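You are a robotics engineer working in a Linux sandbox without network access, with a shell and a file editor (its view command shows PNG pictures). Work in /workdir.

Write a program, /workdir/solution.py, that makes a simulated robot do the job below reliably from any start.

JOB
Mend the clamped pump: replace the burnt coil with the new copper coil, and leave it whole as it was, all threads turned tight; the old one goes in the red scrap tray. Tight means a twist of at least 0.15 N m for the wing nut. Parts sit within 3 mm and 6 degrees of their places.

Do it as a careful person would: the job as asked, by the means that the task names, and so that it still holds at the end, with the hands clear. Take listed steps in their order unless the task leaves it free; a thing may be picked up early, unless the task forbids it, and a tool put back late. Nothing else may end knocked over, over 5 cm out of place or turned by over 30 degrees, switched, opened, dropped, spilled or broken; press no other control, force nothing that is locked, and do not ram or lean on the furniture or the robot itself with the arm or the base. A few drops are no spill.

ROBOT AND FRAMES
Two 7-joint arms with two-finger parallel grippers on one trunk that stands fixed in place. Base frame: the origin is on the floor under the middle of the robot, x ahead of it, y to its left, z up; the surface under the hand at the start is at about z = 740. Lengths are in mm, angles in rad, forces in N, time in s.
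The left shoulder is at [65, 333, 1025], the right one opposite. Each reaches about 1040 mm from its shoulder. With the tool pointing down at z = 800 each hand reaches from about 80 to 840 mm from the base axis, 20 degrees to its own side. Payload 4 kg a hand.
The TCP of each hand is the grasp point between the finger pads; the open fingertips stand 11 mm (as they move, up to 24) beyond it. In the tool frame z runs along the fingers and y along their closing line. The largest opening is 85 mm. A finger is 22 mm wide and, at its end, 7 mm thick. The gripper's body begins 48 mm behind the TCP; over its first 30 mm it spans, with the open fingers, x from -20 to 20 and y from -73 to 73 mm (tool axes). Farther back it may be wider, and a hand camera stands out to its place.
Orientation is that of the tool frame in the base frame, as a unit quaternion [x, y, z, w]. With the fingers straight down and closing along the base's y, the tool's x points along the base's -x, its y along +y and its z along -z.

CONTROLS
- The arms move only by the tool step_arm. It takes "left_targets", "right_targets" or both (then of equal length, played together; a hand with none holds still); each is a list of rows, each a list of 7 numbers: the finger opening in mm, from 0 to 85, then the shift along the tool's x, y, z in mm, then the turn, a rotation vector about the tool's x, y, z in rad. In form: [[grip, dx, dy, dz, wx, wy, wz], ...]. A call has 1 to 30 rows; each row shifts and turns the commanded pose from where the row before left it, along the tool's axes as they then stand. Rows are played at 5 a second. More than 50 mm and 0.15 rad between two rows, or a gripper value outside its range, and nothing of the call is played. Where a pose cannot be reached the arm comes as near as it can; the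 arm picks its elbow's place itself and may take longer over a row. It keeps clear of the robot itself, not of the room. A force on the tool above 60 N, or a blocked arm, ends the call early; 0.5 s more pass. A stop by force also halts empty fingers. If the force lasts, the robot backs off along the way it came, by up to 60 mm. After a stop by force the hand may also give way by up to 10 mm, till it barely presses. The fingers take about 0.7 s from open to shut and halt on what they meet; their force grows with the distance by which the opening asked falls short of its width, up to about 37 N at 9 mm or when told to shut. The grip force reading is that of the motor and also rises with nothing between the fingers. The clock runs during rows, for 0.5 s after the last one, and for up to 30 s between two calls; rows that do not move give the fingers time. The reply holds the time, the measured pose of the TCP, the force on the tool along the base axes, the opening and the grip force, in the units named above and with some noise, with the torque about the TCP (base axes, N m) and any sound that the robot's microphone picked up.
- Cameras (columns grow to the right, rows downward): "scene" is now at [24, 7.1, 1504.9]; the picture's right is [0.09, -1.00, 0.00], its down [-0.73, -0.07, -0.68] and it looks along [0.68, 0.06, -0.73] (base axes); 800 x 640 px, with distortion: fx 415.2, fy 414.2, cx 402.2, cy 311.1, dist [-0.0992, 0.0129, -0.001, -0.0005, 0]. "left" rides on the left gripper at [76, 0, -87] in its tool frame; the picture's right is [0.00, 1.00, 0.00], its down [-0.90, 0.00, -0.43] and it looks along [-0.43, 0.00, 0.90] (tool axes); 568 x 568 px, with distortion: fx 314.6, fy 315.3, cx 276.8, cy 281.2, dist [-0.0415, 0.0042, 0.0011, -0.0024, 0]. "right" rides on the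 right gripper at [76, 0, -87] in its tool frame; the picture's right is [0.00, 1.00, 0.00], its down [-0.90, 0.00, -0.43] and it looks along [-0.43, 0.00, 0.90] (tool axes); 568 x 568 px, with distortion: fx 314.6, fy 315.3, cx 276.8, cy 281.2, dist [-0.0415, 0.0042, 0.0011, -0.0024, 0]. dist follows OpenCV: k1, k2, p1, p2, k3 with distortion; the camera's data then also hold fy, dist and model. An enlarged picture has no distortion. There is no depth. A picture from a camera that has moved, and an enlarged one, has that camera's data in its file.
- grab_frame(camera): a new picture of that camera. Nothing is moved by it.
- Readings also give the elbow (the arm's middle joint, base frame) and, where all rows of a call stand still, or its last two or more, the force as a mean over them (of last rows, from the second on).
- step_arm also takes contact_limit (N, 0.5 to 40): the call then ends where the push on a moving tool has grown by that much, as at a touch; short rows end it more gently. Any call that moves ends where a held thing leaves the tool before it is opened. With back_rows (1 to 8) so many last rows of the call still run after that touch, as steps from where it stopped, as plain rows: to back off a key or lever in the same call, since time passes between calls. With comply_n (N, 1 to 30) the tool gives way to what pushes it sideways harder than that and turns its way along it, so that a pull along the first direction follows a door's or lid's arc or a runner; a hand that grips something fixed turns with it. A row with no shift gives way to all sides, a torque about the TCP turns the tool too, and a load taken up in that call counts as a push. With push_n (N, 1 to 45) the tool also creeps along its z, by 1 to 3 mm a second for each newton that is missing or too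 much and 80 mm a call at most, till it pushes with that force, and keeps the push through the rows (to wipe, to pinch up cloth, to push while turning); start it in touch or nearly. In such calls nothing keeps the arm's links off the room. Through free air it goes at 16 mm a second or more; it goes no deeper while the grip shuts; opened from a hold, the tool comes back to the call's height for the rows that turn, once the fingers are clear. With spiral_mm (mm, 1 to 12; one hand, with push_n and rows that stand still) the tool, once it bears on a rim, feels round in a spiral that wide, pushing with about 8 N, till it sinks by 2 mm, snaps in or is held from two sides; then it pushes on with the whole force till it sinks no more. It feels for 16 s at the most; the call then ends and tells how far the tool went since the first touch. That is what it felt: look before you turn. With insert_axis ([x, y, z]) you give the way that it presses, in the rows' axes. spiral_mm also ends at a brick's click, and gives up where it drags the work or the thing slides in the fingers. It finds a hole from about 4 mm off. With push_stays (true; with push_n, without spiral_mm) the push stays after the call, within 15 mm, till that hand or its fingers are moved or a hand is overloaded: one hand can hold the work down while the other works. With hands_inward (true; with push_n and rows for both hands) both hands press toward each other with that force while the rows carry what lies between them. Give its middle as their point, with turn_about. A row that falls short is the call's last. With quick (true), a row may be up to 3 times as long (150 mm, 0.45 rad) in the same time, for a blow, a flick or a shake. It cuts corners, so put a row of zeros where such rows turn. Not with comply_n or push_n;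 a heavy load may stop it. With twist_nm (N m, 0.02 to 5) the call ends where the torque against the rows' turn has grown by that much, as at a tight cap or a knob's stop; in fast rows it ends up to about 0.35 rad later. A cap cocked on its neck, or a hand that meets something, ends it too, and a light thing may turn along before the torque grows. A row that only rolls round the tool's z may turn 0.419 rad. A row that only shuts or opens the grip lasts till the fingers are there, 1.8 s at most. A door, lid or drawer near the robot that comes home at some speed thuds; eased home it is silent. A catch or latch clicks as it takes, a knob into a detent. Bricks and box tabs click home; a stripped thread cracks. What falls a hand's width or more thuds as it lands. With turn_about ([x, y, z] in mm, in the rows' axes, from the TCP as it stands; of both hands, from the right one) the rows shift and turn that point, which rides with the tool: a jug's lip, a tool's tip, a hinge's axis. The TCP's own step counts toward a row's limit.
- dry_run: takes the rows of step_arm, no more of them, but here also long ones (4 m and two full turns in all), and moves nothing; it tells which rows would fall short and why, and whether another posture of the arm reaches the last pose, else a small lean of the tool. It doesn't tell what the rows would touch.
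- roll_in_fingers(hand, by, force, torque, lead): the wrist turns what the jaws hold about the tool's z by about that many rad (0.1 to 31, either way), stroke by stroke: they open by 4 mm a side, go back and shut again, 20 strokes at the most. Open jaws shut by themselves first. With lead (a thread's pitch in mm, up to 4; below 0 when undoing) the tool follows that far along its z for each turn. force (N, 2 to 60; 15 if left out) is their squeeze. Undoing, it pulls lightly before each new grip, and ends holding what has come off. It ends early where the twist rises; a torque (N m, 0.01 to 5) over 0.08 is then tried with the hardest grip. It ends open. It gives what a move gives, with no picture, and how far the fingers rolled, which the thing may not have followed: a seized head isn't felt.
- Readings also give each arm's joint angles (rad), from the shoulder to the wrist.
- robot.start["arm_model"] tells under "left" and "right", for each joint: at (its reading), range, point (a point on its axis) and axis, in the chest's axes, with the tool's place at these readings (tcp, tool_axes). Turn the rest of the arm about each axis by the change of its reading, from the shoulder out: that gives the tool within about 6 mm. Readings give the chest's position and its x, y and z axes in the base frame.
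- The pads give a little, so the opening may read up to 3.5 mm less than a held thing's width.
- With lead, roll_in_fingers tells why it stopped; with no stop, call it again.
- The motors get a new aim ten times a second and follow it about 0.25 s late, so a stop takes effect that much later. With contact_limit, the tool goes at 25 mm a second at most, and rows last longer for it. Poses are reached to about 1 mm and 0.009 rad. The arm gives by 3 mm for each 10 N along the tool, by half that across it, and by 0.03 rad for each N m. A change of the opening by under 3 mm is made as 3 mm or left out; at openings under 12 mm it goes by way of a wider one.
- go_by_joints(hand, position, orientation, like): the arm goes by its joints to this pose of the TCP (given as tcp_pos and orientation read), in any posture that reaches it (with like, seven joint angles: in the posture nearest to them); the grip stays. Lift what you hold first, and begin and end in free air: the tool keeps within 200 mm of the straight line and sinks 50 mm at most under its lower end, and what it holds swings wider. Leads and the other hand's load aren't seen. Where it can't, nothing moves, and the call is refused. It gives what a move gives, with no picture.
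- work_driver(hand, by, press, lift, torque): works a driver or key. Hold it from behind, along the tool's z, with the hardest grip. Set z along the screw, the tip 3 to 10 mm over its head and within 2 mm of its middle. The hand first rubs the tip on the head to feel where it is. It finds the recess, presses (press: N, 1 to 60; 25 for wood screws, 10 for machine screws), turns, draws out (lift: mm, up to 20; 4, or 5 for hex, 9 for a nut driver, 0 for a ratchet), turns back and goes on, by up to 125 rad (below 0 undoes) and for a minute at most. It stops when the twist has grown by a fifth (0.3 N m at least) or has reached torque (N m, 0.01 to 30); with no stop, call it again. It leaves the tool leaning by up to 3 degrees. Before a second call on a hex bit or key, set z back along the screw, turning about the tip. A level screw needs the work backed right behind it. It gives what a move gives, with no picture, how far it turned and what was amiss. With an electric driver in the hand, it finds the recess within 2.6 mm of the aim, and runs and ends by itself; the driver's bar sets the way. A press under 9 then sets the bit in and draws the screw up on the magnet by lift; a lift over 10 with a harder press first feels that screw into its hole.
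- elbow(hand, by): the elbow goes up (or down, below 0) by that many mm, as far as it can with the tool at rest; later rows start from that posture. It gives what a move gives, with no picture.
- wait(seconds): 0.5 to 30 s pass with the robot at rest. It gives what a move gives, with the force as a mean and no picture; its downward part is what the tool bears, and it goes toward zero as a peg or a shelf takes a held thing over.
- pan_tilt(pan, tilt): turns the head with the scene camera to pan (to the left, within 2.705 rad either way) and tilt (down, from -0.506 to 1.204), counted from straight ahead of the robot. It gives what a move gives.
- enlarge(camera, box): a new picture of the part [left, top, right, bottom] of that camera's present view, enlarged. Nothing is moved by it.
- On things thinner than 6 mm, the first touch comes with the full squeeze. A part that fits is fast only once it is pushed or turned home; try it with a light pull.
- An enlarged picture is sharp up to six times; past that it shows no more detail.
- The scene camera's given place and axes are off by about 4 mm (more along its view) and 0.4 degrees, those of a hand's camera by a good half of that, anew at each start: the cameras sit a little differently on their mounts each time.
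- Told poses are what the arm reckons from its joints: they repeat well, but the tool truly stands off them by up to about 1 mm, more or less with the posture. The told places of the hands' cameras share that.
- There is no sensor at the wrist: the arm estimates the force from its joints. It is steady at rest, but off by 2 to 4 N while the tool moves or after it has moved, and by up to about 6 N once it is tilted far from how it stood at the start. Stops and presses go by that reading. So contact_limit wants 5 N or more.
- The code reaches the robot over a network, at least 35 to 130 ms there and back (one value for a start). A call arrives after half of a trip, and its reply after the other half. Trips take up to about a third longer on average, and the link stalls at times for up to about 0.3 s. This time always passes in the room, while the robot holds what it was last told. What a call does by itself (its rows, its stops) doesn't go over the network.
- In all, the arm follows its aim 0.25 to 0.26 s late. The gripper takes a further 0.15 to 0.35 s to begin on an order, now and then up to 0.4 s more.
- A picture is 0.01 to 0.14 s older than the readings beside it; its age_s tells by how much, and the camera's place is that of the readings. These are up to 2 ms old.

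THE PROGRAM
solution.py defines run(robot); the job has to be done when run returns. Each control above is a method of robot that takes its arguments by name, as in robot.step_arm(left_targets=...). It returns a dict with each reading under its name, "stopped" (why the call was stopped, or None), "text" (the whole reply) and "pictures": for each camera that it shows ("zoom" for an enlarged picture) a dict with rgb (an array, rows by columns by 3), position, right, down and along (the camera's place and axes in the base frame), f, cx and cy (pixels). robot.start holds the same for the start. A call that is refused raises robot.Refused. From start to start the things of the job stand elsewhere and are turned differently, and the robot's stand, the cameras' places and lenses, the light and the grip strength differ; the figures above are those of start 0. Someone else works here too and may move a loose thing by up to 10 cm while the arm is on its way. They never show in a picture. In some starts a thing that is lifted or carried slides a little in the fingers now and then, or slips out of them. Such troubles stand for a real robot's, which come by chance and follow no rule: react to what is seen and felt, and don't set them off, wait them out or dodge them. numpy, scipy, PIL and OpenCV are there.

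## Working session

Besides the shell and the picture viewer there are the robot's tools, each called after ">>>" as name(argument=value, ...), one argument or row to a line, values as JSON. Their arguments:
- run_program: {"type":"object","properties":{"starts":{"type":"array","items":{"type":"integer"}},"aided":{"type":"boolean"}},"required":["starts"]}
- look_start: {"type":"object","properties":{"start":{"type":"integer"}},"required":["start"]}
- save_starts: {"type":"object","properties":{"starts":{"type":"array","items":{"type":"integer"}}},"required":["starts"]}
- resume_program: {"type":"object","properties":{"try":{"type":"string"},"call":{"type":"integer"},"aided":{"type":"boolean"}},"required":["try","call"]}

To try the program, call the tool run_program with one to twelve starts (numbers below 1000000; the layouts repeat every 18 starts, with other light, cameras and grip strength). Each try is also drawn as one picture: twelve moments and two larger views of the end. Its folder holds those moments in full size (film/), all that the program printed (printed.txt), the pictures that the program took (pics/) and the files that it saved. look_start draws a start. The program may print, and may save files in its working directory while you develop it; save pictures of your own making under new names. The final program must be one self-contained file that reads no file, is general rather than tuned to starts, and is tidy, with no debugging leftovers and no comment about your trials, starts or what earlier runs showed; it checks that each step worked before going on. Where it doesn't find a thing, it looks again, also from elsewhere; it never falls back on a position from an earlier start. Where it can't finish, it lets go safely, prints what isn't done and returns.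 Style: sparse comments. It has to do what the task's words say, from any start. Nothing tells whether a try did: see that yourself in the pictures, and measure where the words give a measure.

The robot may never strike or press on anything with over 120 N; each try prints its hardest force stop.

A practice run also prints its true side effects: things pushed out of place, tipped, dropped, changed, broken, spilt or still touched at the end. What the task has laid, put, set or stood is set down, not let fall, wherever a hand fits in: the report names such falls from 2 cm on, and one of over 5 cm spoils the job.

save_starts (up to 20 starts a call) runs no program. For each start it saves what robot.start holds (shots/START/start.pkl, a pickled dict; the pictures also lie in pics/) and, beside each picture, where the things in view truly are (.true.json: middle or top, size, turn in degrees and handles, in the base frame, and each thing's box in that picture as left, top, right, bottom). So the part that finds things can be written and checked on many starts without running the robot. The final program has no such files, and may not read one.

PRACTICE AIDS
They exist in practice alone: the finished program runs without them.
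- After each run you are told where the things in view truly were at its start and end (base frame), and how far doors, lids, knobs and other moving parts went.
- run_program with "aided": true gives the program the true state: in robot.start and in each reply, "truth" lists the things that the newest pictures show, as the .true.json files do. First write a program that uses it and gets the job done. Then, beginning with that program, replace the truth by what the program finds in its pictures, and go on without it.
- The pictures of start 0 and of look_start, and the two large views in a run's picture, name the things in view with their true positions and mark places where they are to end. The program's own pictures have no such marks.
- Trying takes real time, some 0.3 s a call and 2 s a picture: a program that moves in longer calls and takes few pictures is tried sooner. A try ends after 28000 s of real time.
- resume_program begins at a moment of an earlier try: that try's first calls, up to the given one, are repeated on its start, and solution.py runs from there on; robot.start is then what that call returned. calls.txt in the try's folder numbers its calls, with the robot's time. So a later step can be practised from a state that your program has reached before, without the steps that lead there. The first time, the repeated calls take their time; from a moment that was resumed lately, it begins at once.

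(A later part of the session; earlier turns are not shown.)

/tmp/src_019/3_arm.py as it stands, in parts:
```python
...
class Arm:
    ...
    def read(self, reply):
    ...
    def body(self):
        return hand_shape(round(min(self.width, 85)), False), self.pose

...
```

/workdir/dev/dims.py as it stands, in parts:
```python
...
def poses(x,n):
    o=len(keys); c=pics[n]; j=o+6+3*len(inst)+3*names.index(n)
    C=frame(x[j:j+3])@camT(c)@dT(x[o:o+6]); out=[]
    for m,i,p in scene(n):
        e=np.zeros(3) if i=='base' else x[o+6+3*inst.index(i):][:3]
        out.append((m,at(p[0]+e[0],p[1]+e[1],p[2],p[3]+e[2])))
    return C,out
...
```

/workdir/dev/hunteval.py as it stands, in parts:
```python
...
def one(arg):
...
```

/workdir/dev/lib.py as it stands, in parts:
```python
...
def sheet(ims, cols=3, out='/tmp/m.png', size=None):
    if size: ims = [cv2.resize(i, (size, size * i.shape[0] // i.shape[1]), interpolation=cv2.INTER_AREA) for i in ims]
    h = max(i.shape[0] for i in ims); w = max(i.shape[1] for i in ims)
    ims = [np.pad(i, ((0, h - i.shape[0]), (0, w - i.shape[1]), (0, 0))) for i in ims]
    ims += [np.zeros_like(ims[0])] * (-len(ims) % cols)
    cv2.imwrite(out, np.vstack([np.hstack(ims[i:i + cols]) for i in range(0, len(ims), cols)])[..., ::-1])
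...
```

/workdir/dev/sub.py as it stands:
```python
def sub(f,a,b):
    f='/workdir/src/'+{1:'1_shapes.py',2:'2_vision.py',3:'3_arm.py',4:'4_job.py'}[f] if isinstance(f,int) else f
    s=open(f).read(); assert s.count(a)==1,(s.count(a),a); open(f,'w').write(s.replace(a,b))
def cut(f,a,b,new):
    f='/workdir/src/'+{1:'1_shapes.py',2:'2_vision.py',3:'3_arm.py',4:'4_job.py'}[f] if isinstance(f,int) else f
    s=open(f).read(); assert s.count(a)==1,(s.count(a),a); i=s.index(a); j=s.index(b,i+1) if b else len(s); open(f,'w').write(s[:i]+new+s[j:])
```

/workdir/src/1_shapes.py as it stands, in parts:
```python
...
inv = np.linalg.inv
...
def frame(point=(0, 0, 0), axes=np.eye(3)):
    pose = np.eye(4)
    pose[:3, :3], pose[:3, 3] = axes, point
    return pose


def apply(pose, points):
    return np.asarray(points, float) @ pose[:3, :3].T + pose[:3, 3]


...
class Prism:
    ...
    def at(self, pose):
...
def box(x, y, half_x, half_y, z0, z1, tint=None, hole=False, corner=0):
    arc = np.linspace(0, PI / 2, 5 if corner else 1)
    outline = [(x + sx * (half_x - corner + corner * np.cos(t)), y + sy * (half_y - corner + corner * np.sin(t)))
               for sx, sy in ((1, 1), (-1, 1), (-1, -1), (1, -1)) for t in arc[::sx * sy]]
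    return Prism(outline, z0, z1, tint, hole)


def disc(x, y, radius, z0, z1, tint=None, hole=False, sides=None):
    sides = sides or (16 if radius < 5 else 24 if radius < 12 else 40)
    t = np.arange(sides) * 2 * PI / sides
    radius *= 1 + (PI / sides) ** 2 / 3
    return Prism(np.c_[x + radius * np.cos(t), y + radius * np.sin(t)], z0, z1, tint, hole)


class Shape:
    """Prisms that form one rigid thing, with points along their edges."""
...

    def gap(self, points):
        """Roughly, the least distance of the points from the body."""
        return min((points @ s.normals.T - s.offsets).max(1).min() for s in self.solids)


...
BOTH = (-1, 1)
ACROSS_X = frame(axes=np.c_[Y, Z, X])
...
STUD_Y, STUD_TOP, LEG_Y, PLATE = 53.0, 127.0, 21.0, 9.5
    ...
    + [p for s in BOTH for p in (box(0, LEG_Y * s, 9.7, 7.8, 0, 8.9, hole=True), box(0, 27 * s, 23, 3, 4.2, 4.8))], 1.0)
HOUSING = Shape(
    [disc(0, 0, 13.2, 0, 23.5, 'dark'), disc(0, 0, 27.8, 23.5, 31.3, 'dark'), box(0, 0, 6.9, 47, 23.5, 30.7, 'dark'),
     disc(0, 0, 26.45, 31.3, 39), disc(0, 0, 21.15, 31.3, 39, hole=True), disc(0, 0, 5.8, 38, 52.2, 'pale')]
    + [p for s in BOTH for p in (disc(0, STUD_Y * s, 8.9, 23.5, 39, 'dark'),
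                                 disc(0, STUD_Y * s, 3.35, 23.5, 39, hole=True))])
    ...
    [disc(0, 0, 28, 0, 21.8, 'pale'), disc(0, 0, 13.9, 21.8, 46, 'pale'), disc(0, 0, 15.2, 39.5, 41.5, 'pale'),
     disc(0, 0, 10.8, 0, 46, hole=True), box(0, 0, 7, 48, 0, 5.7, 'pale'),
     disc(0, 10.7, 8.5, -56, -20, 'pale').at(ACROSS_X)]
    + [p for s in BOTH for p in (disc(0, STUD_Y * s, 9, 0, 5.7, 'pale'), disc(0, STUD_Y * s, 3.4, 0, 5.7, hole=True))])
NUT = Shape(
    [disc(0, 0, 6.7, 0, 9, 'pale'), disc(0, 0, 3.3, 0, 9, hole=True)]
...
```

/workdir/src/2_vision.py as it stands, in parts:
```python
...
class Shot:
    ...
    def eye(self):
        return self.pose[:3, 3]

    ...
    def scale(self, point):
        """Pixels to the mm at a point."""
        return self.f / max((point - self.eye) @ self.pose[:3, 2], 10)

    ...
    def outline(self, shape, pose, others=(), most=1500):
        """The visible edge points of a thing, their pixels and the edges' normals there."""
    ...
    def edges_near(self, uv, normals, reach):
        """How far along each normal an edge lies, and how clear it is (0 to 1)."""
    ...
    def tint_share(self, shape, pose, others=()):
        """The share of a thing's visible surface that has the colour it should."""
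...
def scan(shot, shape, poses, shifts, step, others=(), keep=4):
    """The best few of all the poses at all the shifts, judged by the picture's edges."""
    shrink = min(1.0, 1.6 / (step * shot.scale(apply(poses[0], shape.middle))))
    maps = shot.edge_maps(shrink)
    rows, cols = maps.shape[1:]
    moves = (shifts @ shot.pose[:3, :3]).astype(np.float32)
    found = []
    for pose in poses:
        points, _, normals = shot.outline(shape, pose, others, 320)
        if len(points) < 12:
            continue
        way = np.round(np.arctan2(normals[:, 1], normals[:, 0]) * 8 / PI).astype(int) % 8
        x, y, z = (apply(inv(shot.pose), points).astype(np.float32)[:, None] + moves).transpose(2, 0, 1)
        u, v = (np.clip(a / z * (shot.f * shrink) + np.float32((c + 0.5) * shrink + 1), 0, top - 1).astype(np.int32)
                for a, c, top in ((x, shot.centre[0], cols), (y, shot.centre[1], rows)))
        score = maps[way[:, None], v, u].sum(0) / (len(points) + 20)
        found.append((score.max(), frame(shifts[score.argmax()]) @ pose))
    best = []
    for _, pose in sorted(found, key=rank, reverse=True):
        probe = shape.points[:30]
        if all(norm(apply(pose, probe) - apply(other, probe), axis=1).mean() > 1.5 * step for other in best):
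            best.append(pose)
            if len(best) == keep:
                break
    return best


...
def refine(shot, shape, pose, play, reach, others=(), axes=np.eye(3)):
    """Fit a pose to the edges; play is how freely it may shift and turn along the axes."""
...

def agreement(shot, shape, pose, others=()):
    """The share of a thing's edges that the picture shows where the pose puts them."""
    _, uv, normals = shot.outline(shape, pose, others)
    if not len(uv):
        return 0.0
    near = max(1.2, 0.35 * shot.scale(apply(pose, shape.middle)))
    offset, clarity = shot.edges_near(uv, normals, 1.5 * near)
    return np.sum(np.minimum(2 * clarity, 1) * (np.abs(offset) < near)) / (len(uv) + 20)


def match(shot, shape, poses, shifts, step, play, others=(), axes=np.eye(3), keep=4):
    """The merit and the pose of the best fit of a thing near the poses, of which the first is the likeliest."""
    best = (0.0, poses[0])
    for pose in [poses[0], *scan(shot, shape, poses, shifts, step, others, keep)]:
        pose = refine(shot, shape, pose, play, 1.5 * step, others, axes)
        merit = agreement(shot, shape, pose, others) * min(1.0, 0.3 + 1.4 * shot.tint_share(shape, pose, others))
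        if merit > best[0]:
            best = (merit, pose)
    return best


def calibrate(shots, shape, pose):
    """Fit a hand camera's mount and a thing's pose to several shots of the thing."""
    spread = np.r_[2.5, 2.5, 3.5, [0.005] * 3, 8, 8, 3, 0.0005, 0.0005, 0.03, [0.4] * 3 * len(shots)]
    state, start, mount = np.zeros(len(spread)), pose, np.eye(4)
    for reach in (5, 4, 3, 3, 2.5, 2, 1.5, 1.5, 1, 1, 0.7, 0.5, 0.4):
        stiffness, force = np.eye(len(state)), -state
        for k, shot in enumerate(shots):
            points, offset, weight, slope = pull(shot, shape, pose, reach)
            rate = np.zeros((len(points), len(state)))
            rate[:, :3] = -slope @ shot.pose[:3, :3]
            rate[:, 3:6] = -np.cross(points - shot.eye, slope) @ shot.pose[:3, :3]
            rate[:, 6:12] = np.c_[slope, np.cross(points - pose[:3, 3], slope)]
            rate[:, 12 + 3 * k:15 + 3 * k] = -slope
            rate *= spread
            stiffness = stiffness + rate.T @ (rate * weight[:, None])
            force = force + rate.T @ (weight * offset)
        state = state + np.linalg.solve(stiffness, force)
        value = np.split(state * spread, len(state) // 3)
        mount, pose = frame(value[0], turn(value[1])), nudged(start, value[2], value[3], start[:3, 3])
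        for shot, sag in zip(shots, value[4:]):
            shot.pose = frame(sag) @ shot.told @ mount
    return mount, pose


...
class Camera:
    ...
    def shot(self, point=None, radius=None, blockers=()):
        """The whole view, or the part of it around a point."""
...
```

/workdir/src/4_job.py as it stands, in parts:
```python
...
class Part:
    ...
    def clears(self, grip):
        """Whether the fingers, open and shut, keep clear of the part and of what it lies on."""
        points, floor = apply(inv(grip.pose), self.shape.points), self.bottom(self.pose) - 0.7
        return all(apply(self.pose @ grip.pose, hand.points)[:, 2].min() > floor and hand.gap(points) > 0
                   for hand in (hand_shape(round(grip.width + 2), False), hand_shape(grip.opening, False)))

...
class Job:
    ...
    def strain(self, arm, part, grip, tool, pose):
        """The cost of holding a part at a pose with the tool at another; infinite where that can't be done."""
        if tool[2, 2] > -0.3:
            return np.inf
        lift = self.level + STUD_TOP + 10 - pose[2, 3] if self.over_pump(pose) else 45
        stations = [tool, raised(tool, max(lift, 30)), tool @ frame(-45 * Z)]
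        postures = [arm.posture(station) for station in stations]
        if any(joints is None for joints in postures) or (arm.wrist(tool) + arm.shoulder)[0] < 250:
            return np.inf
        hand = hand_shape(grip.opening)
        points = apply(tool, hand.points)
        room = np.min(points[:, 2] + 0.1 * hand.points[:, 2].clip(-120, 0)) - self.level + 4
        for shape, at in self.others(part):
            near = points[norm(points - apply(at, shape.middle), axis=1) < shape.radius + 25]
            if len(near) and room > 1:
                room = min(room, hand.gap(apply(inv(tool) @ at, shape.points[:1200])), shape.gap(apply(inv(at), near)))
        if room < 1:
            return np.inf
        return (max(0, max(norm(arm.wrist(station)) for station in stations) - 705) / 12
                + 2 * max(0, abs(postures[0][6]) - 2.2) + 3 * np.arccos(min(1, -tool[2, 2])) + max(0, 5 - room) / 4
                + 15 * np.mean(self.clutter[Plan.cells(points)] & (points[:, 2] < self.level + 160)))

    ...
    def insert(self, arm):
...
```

View /tmp/m.png

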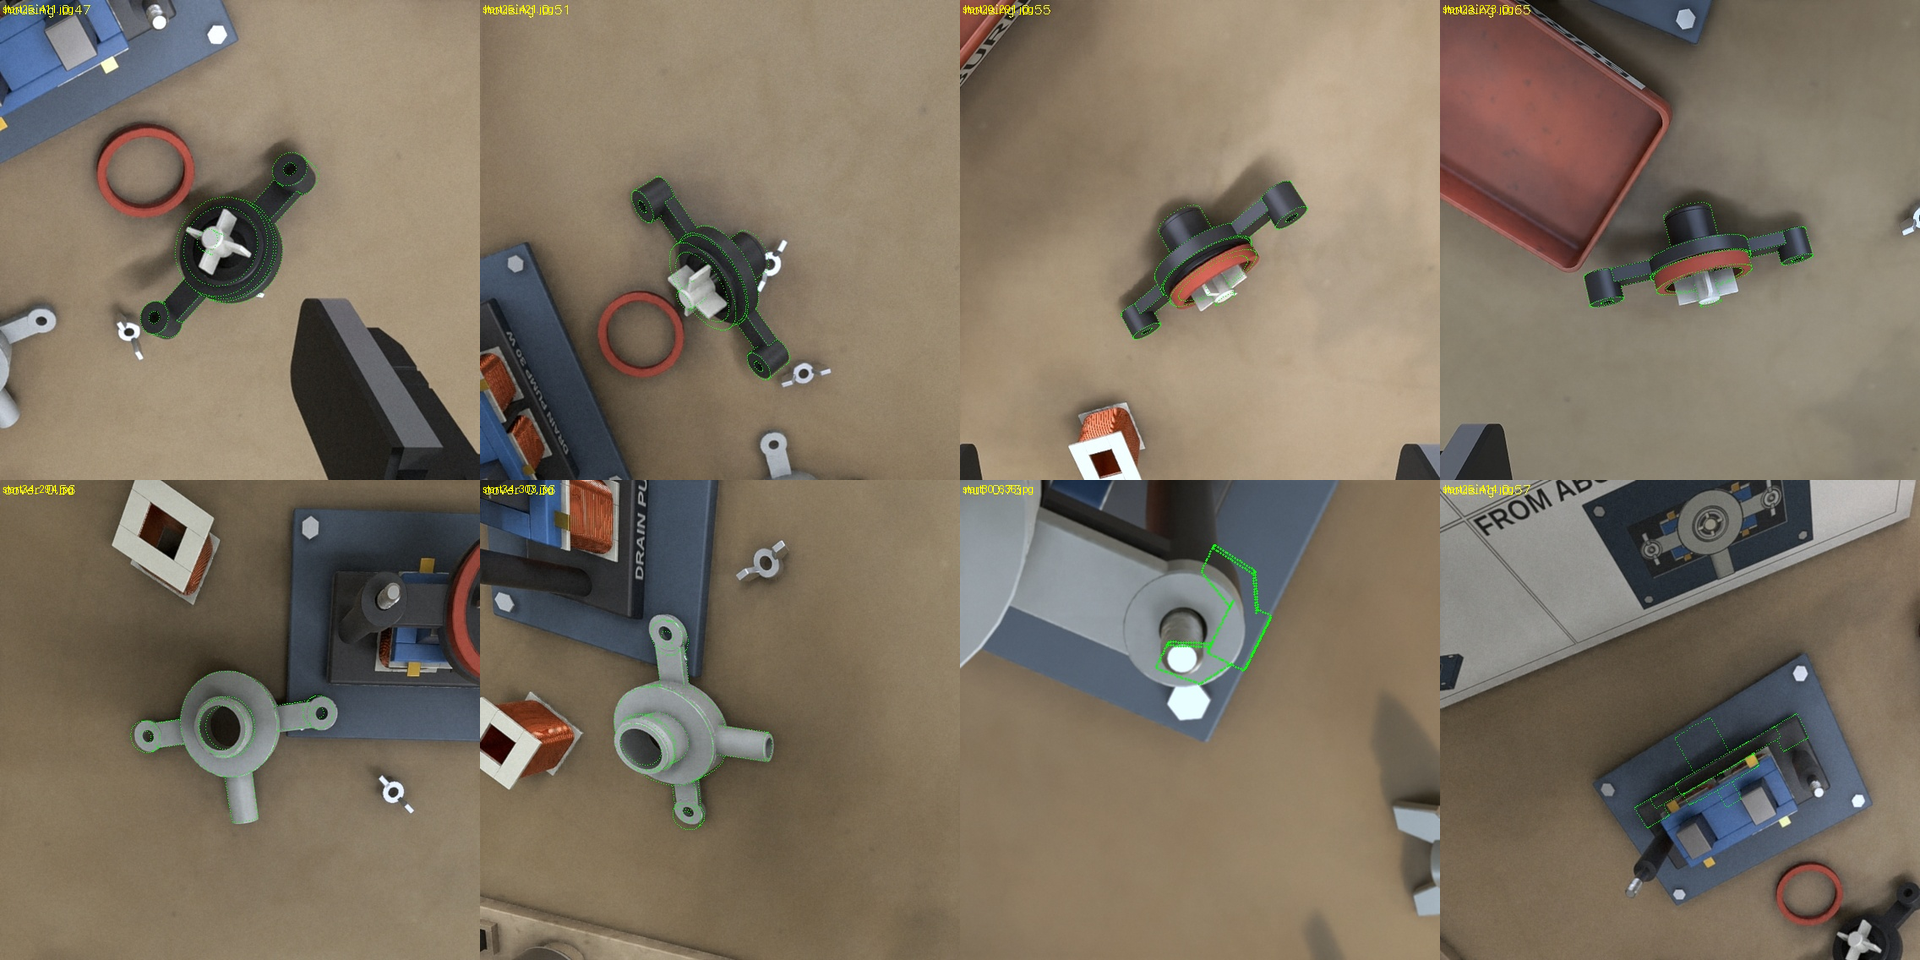

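```bash
cd /workdir; cp -r src /tmp/src_020; python3 - <<'E'
exec(open('/workdir/dev/sub.py').read())
sub(1, '''    def gap(self, points):
        """Roughly, the least distance of the points from the body."""
        return min((points @ s.normals.T - s.offsets).max(1).min() for s in self.solids)
''', '''    def gaps(self, points):
        """Roughly, the distances of the points from the body; below zero inside it."""
        return np.min([(points @ s.normals.T - s.offsets).max(1) for s in self.solids], 0)
''')
sub(2, '''        score = maps[way[:, None], v, u].sum(0) / (len(points) + 20)
''', '''        weight = 1 / (np.bincount(way)[way] + len(way) / 8)  # one long edge must not outvote the rest
        score = weight.astype(np.float32) @ maps[way[:, None], v, u] * len(way) / (len(way) + 20)
''')
cut(2, 'def agreement(', 'def calibrate(', '''def agreement(shot, shape, pose, others=()):
    """The share of a thing's edges that the picture shows where the pose puts them; all directions count alike."""
    _, uv, normals = shot.outline(shape, pose, others)
    if not len(uv):
        return 0.0
    near = max(1.2, 0.35 * shot.scale(apply(pose, shape.middle)))
    offset, clarity = shot.edges_near(uv, normals, 1.5 * near)
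    shown = normals.T * np.minimum(2 * clarity, 1) * (np.abs(offset) < near)
    return np.sqrt(abs(np.linalg.det(shown @ normals @ inv(normals.T @ normals + 10 * np.eye(2)))))


def cuts_into(shape, pose, others):
    return any(np.mean(body.gaps(apply(inv(at) @ pose, shape.points[:300])) < -2) > 0.05 for body, at in others)


def match(shot, shape, poses, shifts, step, play, others=(), axes=np.eye(3), keep=4):
    """The merit and the pose of the best fit of a thing near the poses, of which the first is the likeliest."""
    best = (0.0, poses[0])
    for pose in [poses[0], *scan(shot, shape, poses, shifts, step, others, keep)]:
        pose = refine(shot, shape, pose, play, 1.5 * step, others, axes)
        merit = agreement(shot, shape, pose, others) * min(1.0, 0.3 + 1.4 * shot.tint_share(shape, pose, others))
        if merit > best[0] and not cuts_into(shape, pose, others):
            best = (merit, pose)
    return best


''')
sub(4, "hand.gap(points) > 0", "hand.gaps(points).min() > 0")
sub(4, "hand.gap(apply(inv(tool) @ at, shape.points[:1200])), shape.gap(apply(inv(at), near)))", "*hand.gaps(apply(inv(tool) @ at, shape.points[:1200])), *shape.gaps(apply(inv(at), near)))")
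E
export OMP_NUM_THREADS=1 OPENBLAS_NUM_THREADS=1; time python3 dev/hunteval.py new
```

```text
TRUE 22/268 housing t0 0.00; 22/269 housing t0 0.00; 22/277 housing t0 0.00; 34/303 cover t6 0.28; 34/294 cover t6 0.43; 25/411 housing t57 0.44; 25/421 housing t57 0.46; 20/291 housing t57 0.54; 26/289 cover t120 0.59; 25/244 cover t0 0.62; 23/273 housing t57 0.64; 30/638 nut t120 0.65; 34/167 nut t0 0.68; 26/264 nut t120 0.69; 22/127 nut t120 0.69; 25/390 housing t0 0.70; 23/585 nut t120 0.71; 23/610 nut t120 0.71; 34/172 nut t0 0.72; 30/656 nut t90 0.72; 30/136 nut t0 0.72; 23/562 nut t120 0.72; 25/330 coil t0 0.73; 22/224 nut t0 0.75; 19/235 nut t0 0.75; 30/283 cover t0 0.76; 30/564 housing t0 0.76; 23/382 bridge t0 0.77; 23/234 nut t0 0.77; 30/545 housing t0 0.77; 23/294 bridge t0 0.79; 34/273 nut t0 0.80; 23/491 housing t0 0.80; 20/268 cover t0 0.80; 19/135 nut t0 0.81; 19/449 coil t90 0.81; 19/295 bridge t164 0.82; 19/257 cover t0 0.82; 23/471 housing t0 0.83; 19/429 coil t90 0.84; 30/459 bridge t0 0.92;
FALSE 20/235 nut t120 0.81 l0 d124; 34/169 nut t0 0.36 l64 d195; 34/170 nut t0 0.34 l66 d196; 20/236 nut t120 0.33 l125 d248; 25/412 housing t57 0.27 l177 d169; 30/635 nut t120 0.23 l178 d77; 22/267 housing t0 0.21 l142 d212; 20/233 nut t120 0.21 l90 d346; 34/300 cover t6 0.20 l90 d369; 20/231 nut t120 0.18 l178 d248; 20/237 nut t120 0.18 l59 d391; 34/304 cover t6 0.16 l29 d465; 34/297 cover t6 0.16 l87 d421; 25/416 housing t57 0.16 l26 d239; 26/291 cover t120 0.15 l115 d263; 20/234 nut t120 0.14 l0 d317; 30/636 nut t120 0.13 l0 d78; 25/329 coil t0 0.13 l91 d222; 20/294 housing t57 0.13 l0 d170; 25/414 housing t57 0.12 l0 d240; 25/420 housing t57 0.12 l0 d120; 34/299 cover t6 0.11 l92 d447; 20/293 housing t57 0.10 l0 d301; 22/271 housing t0 0.09 l0 d51; 25/417 housing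 t57 0.09 l87 d317; 22/272 housing t0 0.09 l0 d89; 22/276 housing t0 0.08 l58 d156; 25/413 housing t57 0.08 l25 d193; 26/292 cover t120 0.08 l33 d193; 34/296 cover t6 0.07 l0 d44;
real	3m51.376s
user	7m30.969s
sys	0m0.315s
```

```bash
cd /workdir; python3 - <<'E'
exec(open('/workdir/dev/sub.py').read())
# ---- shapes
sub(1, '''     disc(0, 0, 26.45, 31.3, 39), disc(0, 0, 21.15, 31.3, 39, hole=True), disc(0, 0, 5.8, 38, 52.2, 'pale')]
''', '''     disc(0, 0, 5.8, 38, 52.2, 'pale')] + [p.at(frame(31.3 * Z)) for p in RING.prisms]
''')
sub(1, '''HOUSING = Shape(
''', '''RING = Shape([disc(0, 0, 26.45, 0, 7.7, 'red'), disc(0, 0, 21.15, 0, 7.75)], 1.0)
HOUSING = Shape(
''')
sub(1, '''     disc(0, 0, 10.8, 0, 46, hole=True), box(0, 0, 7, 48, 0, 5.7, 'pale'),
     disc(0, 10.7, 8.5, -56, -20, 'pale').at(ACROSS_X)]
    + [p for s in BOTH for p in (disc(0, STUD_Y * s, 9, 0, 5.7, 'pale'), disc(0, STUD_Y * s, 3.4, 0, 5.7, hole=True))])
''', '''     disc(0, 0, 10.8, 23, 46, hole=True), disc(0, 0, 24, 0, 18, hole=True),
     disc(0, 10.7, 8.5, -56, -20, 'pale').at(ACROSS_X)]
    + [p for s in BOTH for p in (box(0, 37 * s, 7, 11, 0, 5.7, 'pale'), disc(0, STUD_Y * s, 9, 0, 5.7, 'pale'),
                                 disc(0, STUD_Y * s, 3.4, 0, 5.7, hole=True))])
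''')
E
cat > /tmp/t1.py <<'E'
exec(open('/workdir/dev/lib.py').read())
sys.path.insert(0, '/workdir/dev')
import hunteval as he
he.ASKEW = (3, 3, 2, 0.07, 0.07, 0.08); he.ON_BENCH = (3, 3, 3, 0.08, 0.08, 0.08)
for run, call in (('26', 289), ('34', 294), ('34', 303), ('25', 411), ('20', 291), ('25', 244)):
    c = next(c for c in he.H if c['run'].endswith(run) and call in c['shots'])
    print(he.one((c, call)))
sheet([cv2.imread('/tmp/he/start%s.jpg' % n)[..., ::-1] for n in ('26_289', '34_294', '34_303')], 3)
E
OMP_NUM_THREADS=1 python3 /tmp/t1.py
```

```text
('start26', 289, 'cover', 120.0, np.float64(0.5501355095715091), np.float64(118.74298729478042), np.float64(1.3563341399109008))
('start34', 294, 'cover', 6.0, np.float64(0.7064616643791437), np.float64(5.480041155528616), np.float64(30.02921250344993))
('start34', 303, 'cover', 6.0, np.float64(0.8248491189237397), np.float64(6.096208797645937), np.float64(3.509401129249123))
('start25', 411, 'housing', 57.0, np.float64(0.5729411237029269), np.float64(58.5751439825097), np.float64(6.217048096270885))
('start20', 291, 'housing', 57.0, np.float64(0.5334407114081926), np.float64(55.89751147828772), np.float64(5.633704725802028))
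('start25', 244, 'cover', 0.0, np.float64(0.7772365231353848), np.float64(0.07029511214292729), np.float64(3.3909116228605223))
```

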